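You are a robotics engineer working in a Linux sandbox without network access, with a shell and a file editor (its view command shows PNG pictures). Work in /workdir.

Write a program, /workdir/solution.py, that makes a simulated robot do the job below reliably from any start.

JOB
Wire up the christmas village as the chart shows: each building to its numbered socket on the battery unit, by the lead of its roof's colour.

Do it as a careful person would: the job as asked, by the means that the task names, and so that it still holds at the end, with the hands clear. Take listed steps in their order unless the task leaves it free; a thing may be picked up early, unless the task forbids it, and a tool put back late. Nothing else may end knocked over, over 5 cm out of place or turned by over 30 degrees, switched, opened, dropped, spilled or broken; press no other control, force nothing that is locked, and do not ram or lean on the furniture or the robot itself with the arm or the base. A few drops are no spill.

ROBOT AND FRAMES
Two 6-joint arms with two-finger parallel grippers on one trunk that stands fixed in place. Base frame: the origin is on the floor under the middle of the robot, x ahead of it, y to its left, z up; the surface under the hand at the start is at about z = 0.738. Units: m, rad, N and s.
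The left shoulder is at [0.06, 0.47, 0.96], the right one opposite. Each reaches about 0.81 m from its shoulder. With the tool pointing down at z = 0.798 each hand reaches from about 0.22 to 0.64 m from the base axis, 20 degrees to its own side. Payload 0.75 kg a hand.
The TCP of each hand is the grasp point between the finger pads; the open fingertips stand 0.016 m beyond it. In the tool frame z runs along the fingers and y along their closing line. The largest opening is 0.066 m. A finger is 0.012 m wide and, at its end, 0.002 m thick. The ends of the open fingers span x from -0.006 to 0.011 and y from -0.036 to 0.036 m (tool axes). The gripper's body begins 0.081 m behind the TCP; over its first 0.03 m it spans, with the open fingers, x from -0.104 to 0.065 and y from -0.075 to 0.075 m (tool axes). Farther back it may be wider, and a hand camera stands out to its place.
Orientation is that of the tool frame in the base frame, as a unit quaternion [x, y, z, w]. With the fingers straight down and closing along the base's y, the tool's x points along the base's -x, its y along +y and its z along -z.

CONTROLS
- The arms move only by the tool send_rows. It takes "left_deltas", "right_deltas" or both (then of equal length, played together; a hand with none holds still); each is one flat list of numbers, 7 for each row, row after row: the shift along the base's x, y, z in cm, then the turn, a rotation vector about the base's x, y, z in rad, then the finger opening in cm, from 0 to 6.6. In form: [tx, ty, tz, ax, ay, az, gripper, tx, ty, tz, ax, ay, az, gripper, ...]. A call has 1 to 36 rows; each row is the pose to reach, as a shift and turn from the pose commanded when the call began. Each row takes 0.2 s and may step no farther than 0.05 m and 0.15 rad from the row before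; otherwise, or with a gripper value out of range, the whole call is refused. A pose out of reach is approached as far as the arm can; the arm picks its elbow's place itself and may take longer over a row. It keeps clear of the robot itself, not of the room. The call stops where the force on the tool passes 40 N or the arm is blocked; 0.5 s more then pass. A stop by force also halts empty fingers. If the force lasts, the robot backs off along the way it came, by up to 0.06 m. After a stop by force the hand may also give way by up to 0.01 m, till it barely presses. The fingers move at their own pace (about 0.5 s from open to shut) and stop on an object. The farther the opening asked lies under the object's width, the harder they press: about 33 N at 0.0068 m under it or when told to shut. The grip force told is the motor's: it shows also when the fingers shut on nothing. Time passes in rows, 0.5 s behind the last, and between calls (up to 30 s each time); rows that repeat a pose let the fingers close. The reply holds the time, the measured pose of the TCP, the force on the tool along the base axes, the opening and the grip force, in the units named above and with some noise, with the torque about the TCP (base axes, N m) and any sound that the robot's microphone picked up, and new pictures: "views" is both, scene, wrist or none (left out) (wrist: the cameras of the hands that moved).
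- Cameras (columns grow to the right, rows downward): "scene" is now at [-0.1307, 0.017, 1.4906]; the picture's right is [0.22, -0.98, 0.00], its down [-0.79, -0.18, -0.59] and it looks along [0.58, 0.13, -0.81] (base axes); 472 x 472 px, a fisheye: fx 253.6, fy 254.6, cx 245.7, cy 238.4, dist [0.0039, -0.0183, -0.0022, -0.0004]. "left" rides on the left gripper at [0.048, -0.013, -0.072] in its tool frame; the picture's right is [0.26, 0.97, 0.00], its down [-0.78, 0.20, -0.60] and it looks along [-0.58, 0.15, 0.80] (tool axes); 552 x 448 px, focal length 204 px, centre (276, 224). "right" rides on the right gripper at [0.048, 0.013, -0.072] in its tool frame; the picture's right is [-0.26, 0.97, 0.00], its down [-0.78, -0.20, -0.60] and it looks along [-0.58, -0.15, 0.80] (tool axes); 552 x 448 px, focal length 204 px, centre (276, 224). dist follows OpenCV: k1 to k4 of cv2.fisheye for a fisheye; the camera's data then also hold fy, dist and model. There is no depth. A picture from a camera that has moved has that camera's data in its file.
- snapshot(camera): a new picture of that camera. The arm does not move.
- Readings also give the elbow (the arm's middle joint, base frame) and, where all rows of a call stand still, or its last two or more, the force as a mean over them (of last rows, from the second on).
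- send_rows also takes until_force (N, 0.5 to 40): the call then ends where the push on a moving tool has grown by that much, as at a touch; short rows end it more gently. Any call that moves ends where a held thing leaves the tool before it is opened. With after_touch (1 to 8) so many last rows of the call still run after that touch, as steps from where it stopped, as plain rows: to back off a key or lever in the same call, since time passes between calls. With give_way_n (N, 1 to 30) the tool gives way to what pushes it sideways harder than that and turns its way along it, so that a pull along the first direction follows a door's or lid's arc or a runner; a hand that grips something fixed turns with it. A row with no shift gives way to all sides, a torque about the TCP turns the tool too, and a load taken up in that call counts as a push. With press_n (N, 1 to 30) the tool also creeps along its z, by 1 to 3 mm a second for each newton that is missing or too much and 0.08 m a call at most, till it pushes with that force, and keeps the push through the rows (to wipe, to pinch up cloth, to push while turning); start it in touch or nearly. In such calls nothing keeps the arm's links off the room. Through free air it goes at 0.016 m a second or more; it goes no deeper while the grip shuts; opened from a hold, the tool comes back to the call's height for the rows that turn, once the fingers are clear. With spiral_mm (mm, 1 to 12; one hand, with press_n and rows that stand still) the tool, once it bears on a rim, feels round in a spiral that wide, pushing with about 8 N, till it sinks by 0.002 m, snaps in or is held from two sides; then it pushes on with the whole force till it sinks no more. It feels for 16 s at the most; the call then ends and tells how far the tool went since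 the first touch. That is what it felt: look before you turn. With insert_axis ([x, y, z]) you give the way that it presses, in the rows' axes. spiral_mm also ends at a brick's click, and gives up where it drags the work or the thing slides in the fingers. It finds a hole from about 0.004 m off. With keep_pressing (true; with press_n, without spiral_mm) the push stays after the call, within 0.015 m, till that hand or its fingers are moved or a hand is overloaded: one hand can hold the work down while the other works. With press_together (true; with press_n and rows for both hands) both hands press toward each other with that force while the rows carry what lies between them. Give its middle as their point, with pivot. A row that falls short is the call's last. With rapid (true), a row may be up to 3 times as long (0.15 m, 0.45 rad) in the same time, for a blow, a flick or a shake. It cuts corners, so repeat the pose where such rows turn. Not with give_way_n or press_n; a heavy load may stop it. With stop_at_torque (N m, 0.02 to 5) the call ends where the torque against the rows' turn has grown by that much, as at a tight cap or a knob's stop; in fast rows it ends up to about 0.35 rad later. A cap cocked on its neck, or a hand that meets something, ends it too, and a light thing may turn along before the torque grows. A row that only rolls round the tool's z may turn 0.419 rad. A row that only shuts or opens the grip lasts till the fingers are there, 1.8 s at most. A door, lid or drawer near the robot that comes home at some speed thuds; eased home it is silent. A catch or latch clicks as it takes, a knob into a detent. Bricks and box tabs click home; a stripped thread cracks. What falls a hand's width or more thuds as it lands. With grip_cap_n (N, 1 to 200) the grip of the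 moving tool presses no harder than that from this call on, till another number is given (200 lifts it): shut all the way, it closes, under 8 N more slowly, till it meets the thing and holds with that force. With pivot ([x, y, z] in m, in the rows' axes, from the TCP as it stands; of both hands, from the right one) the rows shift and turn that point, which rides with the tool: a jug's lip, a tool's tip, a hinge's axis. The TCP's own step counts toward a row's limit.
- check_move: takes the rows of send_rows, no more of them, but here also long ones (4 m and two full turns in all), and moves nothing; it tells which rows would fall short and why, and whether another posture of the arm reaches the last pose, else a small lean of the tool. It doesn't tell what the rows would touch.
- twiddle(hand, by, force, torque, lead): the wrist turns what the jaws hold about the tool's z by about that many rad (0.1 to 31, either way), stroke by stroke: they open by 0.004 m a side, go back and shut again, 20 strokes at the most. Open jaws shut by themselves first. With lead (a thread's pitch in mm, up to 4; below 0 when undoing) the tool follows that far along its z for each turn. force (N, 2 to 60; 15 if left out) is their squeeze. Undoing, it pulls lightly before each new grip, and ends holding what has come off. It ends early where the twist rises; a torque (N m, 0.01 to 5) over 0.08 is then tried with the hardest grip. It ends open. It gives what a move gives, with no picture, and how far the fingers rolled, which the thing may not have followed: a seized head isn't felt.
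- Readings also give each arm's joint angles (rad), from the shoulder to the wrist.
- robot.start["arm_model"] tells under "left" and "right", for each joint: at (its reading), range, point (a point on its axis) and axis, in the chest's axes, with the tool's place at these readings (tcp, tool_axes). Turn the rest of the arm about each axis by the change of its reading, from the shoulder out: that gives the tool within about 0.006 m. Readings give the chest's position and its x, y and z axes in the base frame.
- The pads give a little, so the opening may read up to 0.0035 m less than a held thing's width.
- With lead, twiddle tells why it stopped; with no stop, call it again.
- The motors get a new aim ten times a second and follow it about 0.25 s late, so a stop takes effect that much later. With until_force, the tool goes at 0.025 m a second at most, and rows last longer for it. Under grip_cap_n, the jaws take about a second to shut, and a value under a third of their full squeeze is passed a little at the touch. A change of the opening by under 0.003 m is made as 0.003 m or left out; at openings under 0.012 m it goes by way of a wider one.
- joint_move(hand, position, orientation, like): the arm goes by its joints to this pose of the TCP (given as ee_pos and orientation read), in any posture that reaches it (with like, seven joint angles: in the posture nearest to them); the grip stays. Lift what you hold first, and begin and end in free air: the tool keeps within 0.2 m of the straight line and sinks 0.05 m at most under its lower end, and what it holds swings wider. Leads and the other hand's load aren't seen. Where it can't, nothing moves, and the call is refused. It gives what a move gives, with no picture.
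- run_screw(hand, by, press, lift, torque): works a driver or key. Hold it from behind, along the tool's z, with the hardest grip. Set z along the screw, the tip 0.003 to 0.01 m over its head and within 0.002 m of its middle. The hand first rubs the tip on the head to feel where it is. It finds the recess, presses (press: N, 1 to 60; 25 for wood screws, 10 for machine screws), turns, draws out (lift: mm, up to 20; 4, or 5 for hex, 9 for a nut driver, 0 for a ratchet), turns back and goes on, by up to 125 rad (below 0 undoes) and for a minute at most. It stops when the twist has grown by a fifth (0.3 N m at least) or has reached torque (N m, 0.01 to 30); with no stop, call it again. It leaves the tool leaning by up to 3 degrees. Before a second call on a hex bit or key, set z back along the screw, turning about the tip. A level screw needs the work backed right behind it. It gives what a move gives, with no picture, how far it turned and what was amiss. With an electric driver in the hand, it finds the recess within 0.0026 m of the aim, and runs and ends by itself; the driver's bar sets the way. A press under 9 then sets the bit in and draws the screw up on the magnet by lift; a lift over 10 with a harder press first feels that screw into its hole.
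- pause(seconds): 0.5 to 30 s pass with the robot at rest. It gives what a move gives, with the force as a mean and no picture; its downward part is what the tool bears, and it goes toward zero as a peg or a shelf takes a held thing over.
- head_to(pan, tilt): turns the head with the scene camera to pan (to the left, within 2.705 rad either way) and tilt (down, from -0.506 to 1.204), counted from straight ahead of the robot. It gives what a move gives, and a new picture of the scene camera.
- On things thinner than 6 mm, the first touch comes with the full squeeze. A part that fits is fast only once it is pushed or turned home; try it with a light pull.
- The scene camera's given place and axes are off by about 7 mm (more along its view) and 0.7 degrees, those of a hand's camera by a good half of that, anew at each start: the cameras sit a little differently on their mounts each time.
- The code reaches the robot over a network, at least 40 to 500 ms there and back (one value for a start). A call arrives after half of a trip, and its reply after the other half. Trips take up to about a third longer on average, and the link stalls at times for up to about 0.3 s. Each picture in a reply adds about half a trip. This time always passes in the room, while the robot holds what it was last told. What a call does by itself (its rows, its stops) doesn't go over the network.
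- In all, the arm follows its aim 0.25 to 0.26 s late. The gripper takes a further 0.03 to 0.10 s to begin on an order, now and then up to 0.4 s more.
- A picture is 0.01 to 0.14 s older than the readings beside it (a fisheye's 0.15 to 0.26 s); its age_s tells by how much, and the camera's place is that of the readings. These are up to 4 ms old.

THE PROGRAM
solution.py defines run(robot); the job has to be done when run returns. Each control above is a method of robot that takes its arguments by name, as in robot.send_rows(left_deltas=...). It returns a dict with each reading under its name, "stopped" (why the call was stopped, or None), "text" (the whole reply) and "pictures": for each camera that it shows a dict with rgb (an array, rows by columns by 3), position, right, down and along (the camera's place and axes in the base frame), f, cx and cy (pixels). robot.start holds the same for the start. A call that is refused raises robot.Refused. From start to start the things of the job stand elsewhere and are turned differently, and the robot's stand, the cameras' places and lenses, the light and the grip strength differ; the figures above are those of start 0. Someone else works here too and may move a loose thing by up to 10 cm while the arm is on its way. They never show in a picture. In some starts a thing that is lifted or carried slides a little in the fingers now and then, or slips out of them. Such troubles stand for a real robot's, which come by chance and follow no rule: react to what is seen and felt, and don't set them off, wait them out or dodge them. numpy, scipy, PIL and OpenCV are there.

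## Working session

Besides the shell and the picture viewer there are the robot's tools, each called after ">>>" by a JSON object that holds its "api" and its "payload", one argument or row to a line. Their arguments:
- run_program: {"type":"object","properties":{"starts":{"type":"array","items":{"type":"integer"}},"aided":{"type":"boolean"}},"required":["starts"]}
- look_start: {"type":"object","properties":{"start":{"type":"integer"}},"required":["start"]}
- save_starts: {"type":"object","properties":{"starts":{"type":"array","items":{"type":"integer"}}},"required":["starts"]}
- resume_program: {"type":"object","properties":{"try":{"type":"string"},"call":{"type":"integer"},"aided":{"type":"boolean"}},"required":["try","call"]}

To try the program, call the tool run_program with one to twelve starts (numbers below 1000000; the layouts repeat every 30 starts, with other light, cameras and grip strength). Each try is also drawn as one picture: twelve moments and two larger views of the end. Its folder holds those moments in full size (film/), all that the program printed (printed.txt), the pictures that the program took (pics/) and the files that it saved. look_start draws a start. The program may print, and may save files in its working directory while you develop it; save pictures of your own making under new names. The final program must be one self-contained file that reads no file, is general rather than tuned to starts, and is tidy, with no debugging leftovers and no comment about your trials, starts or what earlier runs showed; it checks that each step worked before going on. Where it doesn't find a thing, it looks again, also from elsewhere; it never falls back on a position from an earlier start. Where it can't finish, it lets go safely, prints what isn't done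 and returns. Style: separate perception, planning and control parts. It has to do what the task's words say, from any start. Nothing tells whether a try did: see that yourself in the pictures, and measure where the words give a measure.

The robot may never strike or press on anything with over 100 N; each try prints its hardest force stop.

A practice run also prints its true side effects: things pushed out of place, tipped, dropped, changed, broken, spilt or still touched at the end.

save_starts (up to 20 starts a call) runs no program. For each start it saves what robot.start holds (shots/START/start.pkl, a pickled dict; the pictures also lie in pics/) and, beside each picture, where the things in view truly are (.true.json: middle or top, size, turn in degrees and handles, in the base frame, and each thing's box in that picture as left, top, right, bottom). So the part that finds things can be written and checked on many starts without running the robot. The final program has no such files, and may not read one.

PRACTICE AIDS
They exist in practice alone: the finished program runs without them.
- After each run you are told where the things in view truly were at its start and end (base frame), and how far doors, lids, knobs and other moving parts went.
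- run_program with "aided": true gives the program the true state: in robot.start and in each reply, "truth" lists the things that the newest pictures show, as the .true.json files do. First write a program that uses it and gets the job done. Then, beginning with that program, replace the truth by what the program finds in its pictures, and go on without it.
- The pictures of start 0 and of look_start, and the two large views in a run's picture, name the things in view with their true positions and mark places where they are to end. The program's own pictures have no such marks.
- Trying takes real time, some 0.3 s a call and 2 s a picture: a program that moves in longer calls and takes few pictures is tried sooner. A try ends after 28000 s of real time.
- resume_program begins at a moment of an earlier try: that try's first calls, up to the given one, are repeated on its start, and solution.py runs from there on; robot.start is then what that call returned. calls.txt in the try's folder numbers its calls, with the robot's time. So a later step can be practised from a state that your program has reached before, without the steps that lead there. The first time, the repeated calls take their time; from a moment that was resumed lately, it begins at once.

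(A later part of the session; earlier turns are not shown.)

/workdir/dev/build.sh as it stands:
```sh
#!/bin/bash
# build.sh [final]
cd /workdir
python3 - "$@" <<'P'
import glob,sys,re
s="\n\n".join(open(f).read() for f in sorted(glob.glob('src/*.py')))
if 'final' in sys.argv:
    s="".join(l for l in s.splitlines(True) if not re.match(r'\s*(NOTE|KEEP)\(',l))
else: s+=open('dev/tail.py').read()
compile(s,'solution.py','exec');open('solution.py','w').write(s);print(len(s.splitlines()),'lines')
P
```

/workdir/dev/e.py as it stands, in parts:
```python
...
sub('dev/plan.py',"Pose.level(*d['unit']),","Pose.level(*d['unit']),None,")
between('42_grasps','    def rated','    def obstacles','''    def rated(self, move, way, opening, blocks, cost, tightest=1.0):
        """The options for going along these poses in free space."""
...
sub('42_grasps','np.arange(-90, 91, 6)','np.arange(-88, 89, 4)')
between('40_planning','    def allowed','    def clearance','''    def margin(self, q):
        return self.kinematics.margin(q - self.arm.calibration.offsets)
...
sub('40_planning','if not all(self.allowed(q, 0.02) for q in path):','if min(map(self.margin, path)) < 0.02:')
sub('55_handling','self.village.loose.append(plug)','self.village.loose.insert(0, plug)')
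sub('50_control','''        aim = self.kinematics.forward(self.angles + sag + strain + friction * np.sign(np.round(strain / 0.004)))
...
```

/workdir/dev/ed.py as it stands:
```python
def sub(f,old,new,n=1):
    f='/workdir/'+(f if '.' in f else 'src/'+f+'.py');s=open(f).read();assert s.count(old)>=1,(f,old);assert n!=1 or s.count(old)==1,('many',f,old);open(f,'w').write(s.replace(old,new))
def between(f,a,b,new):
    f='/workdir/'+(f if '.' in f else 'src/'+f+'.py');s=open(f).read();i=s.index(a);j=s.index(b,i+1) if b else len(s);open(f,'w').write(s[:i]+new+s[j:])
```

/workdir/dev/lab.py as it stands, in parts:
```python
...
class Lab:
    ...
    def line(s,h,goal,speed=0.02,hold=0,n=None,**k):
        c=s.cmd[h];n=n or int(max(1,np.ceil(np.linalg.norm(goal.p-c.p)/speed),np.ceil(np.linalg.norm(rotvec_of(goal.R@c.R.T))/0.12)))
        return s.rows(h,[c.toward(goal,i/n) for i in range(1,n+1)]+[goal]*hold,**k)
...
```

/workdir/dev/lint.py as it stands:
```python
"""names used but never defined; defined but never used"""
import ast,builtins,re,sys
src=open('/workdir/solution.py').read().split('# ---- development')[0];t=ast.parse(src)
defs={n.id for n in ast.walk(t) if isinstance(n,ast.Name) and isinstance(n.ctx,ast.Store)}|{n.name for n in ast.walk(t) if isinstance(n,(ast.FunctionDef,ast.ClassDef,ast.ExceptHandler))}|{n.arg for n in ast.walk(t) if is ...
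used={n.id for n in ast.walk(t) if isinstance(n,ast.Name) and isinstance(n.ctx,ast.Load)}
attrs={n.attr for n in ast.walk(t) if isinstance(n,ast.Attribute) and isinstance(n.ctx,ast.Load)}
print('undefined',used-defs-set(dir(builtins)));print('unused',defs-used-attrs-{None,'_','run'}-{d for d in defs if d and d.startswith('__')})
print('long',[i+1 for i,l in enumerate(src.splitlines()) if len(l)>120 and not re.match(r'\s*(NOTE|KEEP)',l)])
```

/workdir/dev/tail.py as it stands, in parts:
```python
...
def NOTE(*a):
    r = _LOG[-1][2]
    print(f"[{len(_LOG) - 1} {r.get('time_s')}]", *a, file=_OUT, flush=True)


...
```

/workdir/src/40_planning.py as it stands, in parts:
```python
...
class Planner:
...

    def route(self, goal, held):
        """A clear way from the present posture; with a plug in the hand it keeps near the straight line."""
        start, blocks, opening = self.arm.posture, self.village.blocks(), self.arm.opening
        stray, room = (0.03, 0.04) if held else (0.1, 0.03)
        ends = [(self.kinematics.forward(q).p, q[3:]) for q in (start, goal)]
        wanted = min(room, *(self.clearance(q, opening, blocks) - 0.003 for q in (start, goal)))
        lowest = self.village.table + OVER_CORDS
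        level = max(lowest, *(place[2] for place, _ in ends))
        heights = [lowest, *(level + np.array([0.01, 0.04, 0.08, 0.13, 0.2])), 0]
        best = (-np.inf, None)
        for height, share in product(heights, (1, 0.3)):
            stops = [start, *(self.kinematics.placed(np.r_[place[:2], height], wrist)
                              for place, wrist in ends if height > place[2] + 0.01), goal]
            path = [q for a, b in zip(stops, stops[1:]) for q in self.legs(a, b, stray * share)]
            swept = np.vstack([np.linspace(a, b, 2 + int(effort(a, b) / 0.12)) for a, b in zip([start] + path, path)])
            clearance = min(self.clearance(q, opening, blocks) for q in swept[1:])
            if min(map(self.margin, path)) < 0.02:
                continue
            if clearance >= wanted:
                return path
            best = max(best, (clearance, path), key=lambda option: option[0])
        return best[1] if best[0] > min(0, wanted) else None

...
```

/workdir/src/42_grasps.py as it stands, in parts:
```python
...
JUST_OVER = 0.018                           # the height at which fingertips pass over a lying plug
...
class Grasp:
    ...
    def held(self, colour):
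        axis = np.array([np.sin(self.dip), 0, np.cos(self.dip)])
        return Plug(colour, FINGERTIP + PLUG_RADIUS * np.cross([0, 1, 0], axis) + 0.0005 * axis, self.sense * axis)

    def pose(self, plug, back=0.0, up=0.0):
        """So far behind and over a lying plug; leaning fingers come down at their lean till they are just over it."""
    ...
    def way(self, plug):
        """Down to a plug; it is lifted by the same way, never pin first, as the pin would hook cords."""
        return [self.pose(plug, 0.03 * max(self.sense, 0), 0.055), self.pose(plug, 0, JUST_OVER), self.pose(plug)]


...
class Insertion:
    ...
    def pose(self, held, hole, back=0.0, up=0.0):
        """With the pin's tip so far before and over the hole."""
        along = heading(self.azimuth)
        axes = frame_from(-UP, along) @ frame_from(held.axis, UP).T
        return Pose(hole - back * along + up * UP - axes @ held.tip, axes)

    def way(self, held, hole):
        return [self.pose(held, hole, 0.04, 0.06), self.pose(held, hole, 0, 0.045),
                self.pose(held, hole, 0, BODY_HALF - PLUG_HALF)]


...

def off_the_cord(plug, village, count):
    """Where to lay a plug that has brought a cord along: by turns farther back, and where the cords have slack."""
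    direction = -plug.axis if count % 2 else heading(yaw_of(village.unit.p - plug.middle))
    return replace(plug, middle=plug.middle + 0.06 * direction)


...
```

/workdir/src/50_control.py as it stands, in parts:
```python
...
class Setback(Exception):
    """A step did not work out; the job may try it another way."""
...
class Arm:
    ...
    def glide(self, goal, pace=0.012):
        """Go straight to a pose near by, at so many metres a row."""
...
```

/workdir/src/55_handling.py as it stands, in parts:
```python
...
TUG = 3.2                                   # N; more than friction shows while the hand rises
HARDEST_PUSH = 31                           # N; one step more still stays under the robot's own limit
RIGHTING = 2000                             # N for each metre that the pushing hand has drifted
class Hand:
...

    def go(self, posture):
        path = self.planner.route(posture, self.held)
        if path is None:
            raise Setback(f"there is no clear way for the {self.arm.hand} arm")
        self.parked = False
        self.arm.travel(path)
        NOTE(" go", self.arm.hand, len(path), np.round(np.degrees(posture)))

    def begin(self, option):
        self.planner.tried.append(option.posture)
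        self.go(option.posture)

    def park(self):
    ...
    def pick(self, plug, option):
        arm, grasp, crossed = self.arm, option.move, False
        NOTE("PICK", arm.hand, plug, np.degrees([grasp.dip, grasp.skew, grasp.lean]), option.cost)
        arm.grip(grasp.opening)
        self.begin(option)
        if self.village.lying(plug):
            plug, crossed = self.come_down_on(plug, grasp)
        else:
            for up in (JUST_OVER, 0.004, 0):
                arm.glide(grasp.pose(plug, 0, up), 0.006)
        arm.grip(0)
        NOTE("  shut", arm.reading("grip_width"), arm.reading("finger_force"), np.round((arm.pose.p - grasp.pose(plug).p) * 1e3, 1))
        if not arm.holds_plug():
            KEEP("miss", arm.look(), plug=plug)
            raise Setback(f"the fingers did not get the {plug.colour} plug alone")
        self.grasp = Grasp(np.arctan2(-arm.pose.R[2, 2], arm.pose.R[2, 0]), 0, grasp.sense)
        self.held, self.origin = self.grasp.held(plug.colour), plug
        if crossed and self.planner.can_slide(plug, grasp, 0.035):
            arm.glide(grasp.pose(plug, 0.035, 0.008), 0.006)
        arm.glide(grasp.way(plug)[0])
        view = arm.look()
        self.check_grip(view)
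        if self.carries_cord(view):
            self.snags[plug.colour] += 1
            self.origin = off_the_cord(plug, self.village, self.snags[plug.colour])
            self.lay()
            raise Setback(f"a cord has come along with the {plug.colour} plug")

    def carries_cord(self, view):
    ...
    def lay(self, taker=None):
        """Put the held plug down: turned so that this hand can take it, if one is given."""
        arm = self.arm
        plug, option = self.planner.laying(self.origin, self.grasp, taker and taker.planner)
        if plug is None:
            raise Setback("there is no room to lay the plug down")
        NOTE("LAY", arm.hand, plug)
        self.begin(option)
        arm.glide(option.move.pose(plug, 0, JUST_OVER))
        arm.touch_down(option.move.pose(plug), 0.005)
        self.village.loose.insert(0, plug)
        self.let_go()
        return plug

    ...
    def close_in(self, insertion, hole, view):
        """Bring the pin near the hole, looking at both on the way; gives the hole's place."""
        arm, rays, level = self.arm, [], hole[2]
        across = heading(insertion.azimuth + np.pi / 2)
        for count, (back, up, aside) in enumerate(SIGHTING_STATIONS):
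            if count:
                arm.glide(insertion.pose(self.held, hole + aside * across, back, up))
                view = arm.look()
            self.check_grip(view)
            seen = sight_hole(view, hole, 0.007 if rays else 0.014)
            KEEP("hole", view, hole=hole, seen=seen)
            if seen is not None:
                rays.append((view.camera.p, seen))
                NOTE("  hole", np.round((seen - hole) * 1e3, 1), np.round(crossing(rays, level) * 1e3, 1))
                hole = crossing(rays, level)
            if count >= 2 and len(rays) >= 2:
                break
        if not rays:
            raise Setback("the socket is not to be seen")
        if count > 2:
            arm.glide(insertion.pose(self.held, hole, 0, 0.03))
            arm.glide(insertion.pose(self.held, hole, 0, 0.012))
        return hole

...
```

```bash
cd /workdir/dev; python - <<'P'
from ed import *
f='55_handling'
sub(f,'''HARDEST_PUSH = 31 ''','''HELD_BACK = 0.009                           # more than a free hand falls short of its aim
HARDEST_PUSH = 31 ''')
sub(f,'''    def go(self, posture):
        path = self.planner.route(posture, self.held)
''','''    def go(self, posture, low=False):
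        path = self.planner.route(posture, self.held, low)
''')
sub(f,'''    def begin(self, option):
        self.planner.tried.append(option.posture)
        self.go(option.posture)
''','''    def begin(self, option, low=False):
        self.planner.tried.append(option.posture)
        self.go(option.posture, low)
''')
sub(f,'''            arm.glide(grasp.pose(plug, 0.035, 0.008), 0.006)
        arm.glide(grasp.way(plug)[0])
''','''            self.carry(grasp.pose(plug, 0.035, 0.008), 0.006)
        self.carry(grasp.way(plug)[0])
''')
sub(f,'''            self.snags[plug.colour] += 1
            self.origin = off_the_cord(plug, self.village, self.snags[plug.colour])
            self.lay()
            raise Setback(f"a cord has come along with the {plug.colour} plug")
''','''            self.shed_cord(taut=False)

    def carry(self, goal, pace=0.012):
        """Glide with a plug, and feel whether a cord holds it back."""
        self.arm.glide(goal, pace)
        if np.hypot(*(self.arm.pose.p - goal.p)[:2]) > HELD_BACK:
            self.shed_cord(taut=True)

    def shed_cord(self, taut):
        """Lay down a plug that has brought a cord along: by turns farther back, and where the cords have slack."""
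        colour = self.held.colour
        NOTE("  SHED", taut)
        self.snags[colour] += 1
        self.origin = off_the_cord(self.origin, self.village, backward=not taut and self.snags[colour] % 2 == 1)
        self.lay()
        raise Setback(f"a cord has come along with the {colour} plug")
''')
sub(f,'''        """Put the held plug down: turned so that this hand can take it, if one is given."""
''','''        """Put the held plug down, turned so that the taker can plug it in; with no taker, by a short, low way."""
''')
sub(f,'''        self.begin(option)
        arm.glide(option.move.pose(plug, 0, JUST_OVER))
''','''        self.begin(option, low=not taker)
        arm.glide(option.move.pose(plug, 0, JUST_OVER))
''')
sub(f,'''                arm.glide(insertion.pose(self.held, hole + aside * across, back, up))
''','''                self.carry(insertion.pose(self.held, hole + aside * across, back, up))
''')
sub('42_grasps','''def off_the_cord(plug, village, count):
    """Where to lay a plug that has brought a cord along: by turns farther back, and where the cords have slack."""
    direction = -plug.axis if count % 2 else''','''def off_the_cord(plug, village, backward):
    """Where to lay a plug that has brought a cord along: farther back, or nearer to where all the cords end."""
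    direction = -plug.axis if backward else''')
f='40_planning'
sub(f,'''    def route(self, goal, held):
        """A clear way from the present posture; with a plug in the hand it keeps near the straight line."""
''','''    def route(self, goal, held, low):
        """A clear way from here, over the cords unless it is to be low; with a plug it keeps near the straight line."""
''')
sub(f,'''        for height, share in product(heights, (1, 0.3)):
''','''        for height, share in product(sorted(heights) if low else heights, (1, 0.3)):
''')
P
grep -n "\.route(" ../src/*.py | cut -c1-100; ./build.sh final; python lint.py; ./build.sh
```

```text
../src/55_handling.py:28:        path = self.planner.route(posture, self.held, low)
2216 lines
undefined set()
unused set()
long []
2347 lines
```

>>> {"api": "run_program", "payload": {
  "starts": [105,103,107,81]
}}

```text
start 105: the program ran to its end; ended at 1225 s after 785 calls; force stops 0; side effects: none; picture: runs/056_start105/film.png
truly, at the start (base frame, m): red lead middle [0.388, 0.23, 0.75]; red plug middle [0.343, 0.077, 0.752], turned 172.0 degrees; red plug middle [0.38, 0.071, 0.752], turned 177.0 degrees; blue lead middle [0.426, 0.218, 0.748]; blue plug middle [0.426, 0.075, 0.752], turned -179.0 degrees; blue plug middle [0.463, 0.079, 0.752], turned -173.0 degrees; yellow lead middle [0.523, 0.261, 0.748]; yellow plug middle [0.499, 0.119, 0.752], turned 178.0 degrees; yellow plug middle [0.536, 0.118, 0.752], turned 178.0 degrees; green lead middle [0.313, -0.431, 0.748]; green plug middle [0.34, -0.289, 0.752], turned -18.0 degrees; green plug middle [0.375, -0.3, 0.752], turned -18.0 degrees; orange lead middle [0.403, -0.302, 0.75]; orange plug middle [0.337, -0.178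, 0.752], turned 23.0 degrees; orange plug middle [0.372, -0.163, 0.752], turned 23.0 degrees; purple lead middle [0.454, -0.454, 0.748]
truly, at the end (base frame, m): red lead middle [0.521, 0.109, 0.797]; red plug middle [0.467, -0.095, 0.797], turned 71.0 degrees; red plug middle [0.629, 0.247, 0.778], turned 101.0 degrees; blue lead middle [0.539, 0.111, 0.792]; blue plug middle [0.479, -0.015, 0.796], turned 57.0 degrees; blue plug middle [0.623, 0.113, 0.778], turned 81.0 degrees; yellow lead middle [0.515, -0.051, 0.799]; yellow plug middle [0.456, -0.174, 0.796], turned -21.0 degrees; yellow plug middle [0.602, -0.012, 0.778], turned 48.0 degrees; green lead middle [0.509, -0.191, 0.828]; green plug middle [0.473, -0.055, 0.796], turned 95.0 degrees; green plug middle [0.573, -0.176, 0.778], turned 88.0 degrees; orange lead middle [0.552, -0.283, 0.799]; orange plug middle [0.45, -0.213, 0.797], turned -78.0 degrees; purple lead middle [0.494, -0.342, 0.78]; purple plug middle [0.461, -0.134, 0.797], turned 87.0 degrees
12 of 12 plugs are home in their sockets.

start 103: the program ran to its end; ended at 1569 s after 913 calls; force stops 0; side effects: none; picture: runs/056_start103/film.png
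truly, at the start (base frame, m): red lead middle [0.355, 0.493, 0.748]; red plug middle [0.348, 0.333, 0.751], turned -176.0 degrees; red plug middle [0.385, 0.339, 0.751], turned -174.0 degrees; blue lead middle [0.376, 0.398, 0.748]; blue plug middle [0.373, 0.254, 0.751], turned -174.0 degrees; blue plug middle [0.411, 0.258, 0.752], turned -174.0 degrees; yellow lead middle [0.473, 0.428, 0.748]; yellow plug middle [0.478, 0.283, 0.751], turned -171.0 degrees; yellow plug middle [0.514, 0.289, 0.751], turned -171.0 degrees; green lead middle [0.36, -0.228, 0.748]; green plug middle [0.356, -0.084, 0.751], turned -6.0 degrees; green plug middle [0.393, -0.088, 0.751], turned -6.0 degrees; orange lead middle [0.41, -0.086, 0.748]; orange plug middle [0.335, 0.036, 0.751], turned -10.0 degrees; orange plug middle [0.372, 0.03, 0.751], turned -10.0 degrees; purple lead middle [0.546, -0.25, 0.748]
truly, at the end (base frame, m): red lead middle [0.543, 0.303, 0.795]; red plug middle [0.487, 0.113, 0.795], turned 118.0 degrees; blue lead middle [0.483, 0.21, 0.823]; blue plug middle [0.465, 0.191, 0.795], turned 91.0 degrees; blue plug middle [0.582, 0.316, 0.777], turned 111.0 degrees; yellow lead middle [0.559, 0.173, 0.797]; yellow plug middle [0.51, 0.037, 0.795], turned 35.0 degrees; yellow plug middle [0.628, 0.196, 0.777], turned 90.0 degrees; green lead middle [0.523, 0.047, 0.815]; green plug middle [0.476, 0.152, 0.795], turned -25.0 degrees; green plug middle [0.611, 0.065, 0.777], turned -15.0 degrees; orange lead middle [0.57, -0.105, 0.791]; orange plug middle [0.521, -0.001, 0.795], turned 98.0 degrees; orange plug middle [0.62, -0.106, 0.777], turned 90.0 degrees; purple lead middle [0.542, -0.13, 0.782]; purple plug middle [0.499, 0.076, 0.795], turned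 120.0 degrees
12 of 12 plugs are home in their sockets.

start 107: the program ran to its end; ended at 1236 s after 695 calls; force stops 0; side effects: none; picture: runs/056_start107/film.png
truly, at the start (base frame, m): red lead middle [0.283, 0.269, 0.739]; red plug middle [0.26, 0.112, 0.743], turned 178.0 degrees; red plug middle [0.298, 0.111, 0.743], turned 178.0 degrees; blue lead middle [0.368, 0.165, 0.739]; blue plug middle [0.315, 0.029, 0.743], turned -170.0 degrees; blue plug middle [0.353, 0.035, 0.743], turned -170.0 degrees; yellow lead middle [0.53, 0.251, 0.739]; yellow plug middle [0.485, 0.114, 0.743], turned 169.0 degrees; yellow plug middle [0.521, 0.107, 0.743], turned 169.0 degrees; green lead middle [0.302, -0.266, 0.739]; green plug middle [0.304, -0.121, 0.743], turned -8.0 degrees; green plug middle [0.341, -0.127, 0.743], turned -7.0 degrees; orange lead middle [0.32, -0.433, 0.739]; orange plug middle [0.364, -0.293, 0.743], turned -28.0 degrees; orange plug middle [0.402, -0.316, 0.743], turned -27.0 degrees; purple lead middle [0.304, -0.355, 0.74]
truly, at the end (base frame, m): red lead middle [0.523, 0.158, 0.783]; red plug middle [0.435, -0.036, 0.786], turned 88.0 degrees; red plug middle [0.641, 0.28, 0.768], turned 43.0 degrees; blue lead middle [0.515, 0.156, 0.776]; blue plug middle [0.436, 0.044, 0.786], turned 89.0 degrees; blue plug middle [0.571, 0.119, 0.769], turned 85.0 degrees; yellow lead middle [0.518, -0.013, 0.784]; yellow plug middle [0.433, -0.116, 0.786], turned -4.0 degrees; yellow plug middle [0.543, -0.001, 0.768], turned 21.0 degrees; green lead middle [0.462, -0.134, 0.804]; green plug middle [0.435, 0.004, 0.786], turned 102.0 degrees; green plug middle [0.535, -0.137, 0.769], turned 86.0 degrees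; orange lead middle [0.468, -0.27, 0.781]; orange plug middle [0.433, -0.156, 0.786], turned 93.0 degrees; purple lead middle [0.463, -0.282, 0.767]; purple plug middle [0.434, -0.076, 0.787], turned 82.0 degrees
12 of 12 plugs are home in their sockets.

start 81: the program ran to its end; ended at 1069 s after 695 calls; force stops 0; side effects: none; picture: runs/056_start81/film.png
truly, at the start (base frame, m): red lead middle [0.32, 0.358, 0.734]; red plug middle [0.287, 0.202, 0.738], turned 174.0 degrees; red plug middle [0.322, 0.199, 0.738], turned 180.0 degrees; blue lead middle [0.369, 0.24, 0.734]; blue plug middle [0.343, 0.1, 0.738], turned 171.0 degrees; blue plug middle [0.38, 0.096, 0.738], turned -177.0 degrees; yellow lead middle [0.531, 0.368, 0.734]; yellow plug middle [0.481, 0.233, 0.738], turned 167.0 degrees; yellow plug middle [0.517, 0.225, 0.738], turned 167.0 degrees; green lead middle [0.417, -0.261, 0.737]; green plug middle [0.342, -0.143, 0.738], turned 24.0 degrees; green plug middle [0.376, -0.128, 0.738], turned 24.0 degrees; orange lead middle [0.388, -0.334, 0.734]; orange plug middle [0.405, -0.191, 0.738], turned -14.0 degrees; orange plug middle [0.441, -0.2, 0.738], turned -14.0 degrees; purple lead middle [0.501, -0.371, 0.734]
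truly, at the end (base frame, m): red lead middle [0.514, 0.234, 0.784]; red plug middle [0.477, 0.03, 0.782], turned 74.0 degrees; red plug middle [0.613, 0.362, 0.763], turned 100.0 degrees; blue lead middle [0.513, 0.234, 0.775]; blue plug middle [0.491, 0.109, 0.782], turned 63.0 degrees; blue plug middle [0.585, 0.237, 0.763], turned 103.0 degrees; yellow lead middle [0.509, 0.086, 0.807]; yellow plug middle [0.465, -0.049, 0.782], turned 27.0 degrees; yellow plug middle [0.574, 0.096, 0.763], turned 86.0 degrees; green lead middle [0.547, -0.082, 0.804]; green plug middle [0.485, 0.069, 0.782], turned 140.0 degrees; green plug middle [0.608, -0.077, 0.763], turned 96.0 degrees; orange lead middle [0.506, -0.168, 0.771]; orange plug middle [0.588, -0.211, 0.763], turned 88.0 degrees; orange plug middle [0.458, -0.089, 0.782], turned 70.0 degrees; purple lead middle [0.522, -0.201, 0.771]
12 of 12 plugs are home in their sockets.
```

```bash
cd /workdir/dev && ./build.sh final && python lint.py; cd /workdir; md5sum solution.py; wc -l solution.py; grep -n -i -E "NOTE|KEEP\b|_tilt|pickle|open\(|truth" solution.py | head -20
```

```text
2216 lines
undefined set()
unused set()
long []
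7b530847ed01386ae60a9bcaa7f53a13  solution.py
2216 solution.py
1175:        """Whether the hand and wrist keep well away from the robot's own trunk and shoulder."""
1461:        self.note(robot.start)
1467:    def note(self, reply):
1516:            self.note(self.robot.send_rows(**{f"{self.hand}_deltas": np.round(deltas, 6).ravel().tolist()}))
1534:            self.note(self.robot.joint_move(hand=self.hand, position=aim.p.tolist(),
1557:        self.note(self.robot.pause(seconds=0.5))
```

```bash
cd /workdir; cp solution.py dev/final_057.py; sed -n 1,80p solution.py
```

```text
"""Wire up the christmas village as its chart shows.

The head camera finds the battery unit. Each arm then calibrates its joints and its camera on
the unit's markings, and the hand cameras read the chart and find the buildings and the plugs.
Every lead goes into its building first and into its numbered socket afterwards.

Parts: geometry, models, perception, planning, control, the job. Units: m, rad, N.
"""
from collections import Counter
from contextlib import suppress
from dataclasses import dataclass, field, replace
from functools import cached_property, lru_cache, partial
from itertools import combinations, product

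import cv2
import numpy as np
from scipy.optimize import least_squares
from scipy.spatial.transform import Rotation


# ----------------------------------------------------------------------------
# Geometry and kinematics
# ----------------------------------------------------------------------------

UP = np.array([0.0, 0.0, 1.0])
SIDE = {"left": 1.0, "right": -1.0}
JOINTS = [0, 1, 3, 4, 5, 6]                 # the moving ones of the seven readings
UPPER_ARM = np.array([0.05955, 0.0, 0.3])
FOREARM = 0.3
WRIST_TO_TCP = 0.1997
WRIST_REACH = 0.604
TOOL_IN_WRIST = np.array([[0.0, 0, 1], [0, 1, 0], [-1, 0, 0]])


def unit(v):
    v = np.asarray(v, float)
    return v / np.linalg.norm(v, axis=-1, keepdims=True)


def turn(rotvec):
    return cv2.Rodrigues(np.asarray(rotvec, float))[0]


def rotvec_of(matrix):
    return Rotation.from_matrix(matrix).as_rotvec()


def heading(yaw):
    return np.array([np.cos(yaw), np.sin(yaw), 0.0])


def yaw_of(v):
    return float(np.arctan2(v[1], v[0]))


def wrap(angle):
    return (angle + np.pi) % (2 * np.pi) - np.pi


def ramp(value, none, full, least=0.0):
    """The share, from least to 1, of the way from none to full at which a value lies."""
    return np.clip((value - none) / (full - none), least, 1)


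def angle_between(a, b):
    return float(np.arccos(np.clip(unit(a) @ unit(b), -1, 1)))


def frame_from(z, x):
    """The rotation with this z axis whose x axis is nearest to the given one."""
    z = unit(z)
    x = unit(x - z * (x @ z))
    return np.column_stack([x, np.cross(z, x), z])


class Pose:
    """A rigid frame: origin p, axes in the columns of R."""

    def __init__(self, p, R=None):
        self.p = np.array(p, float)
```

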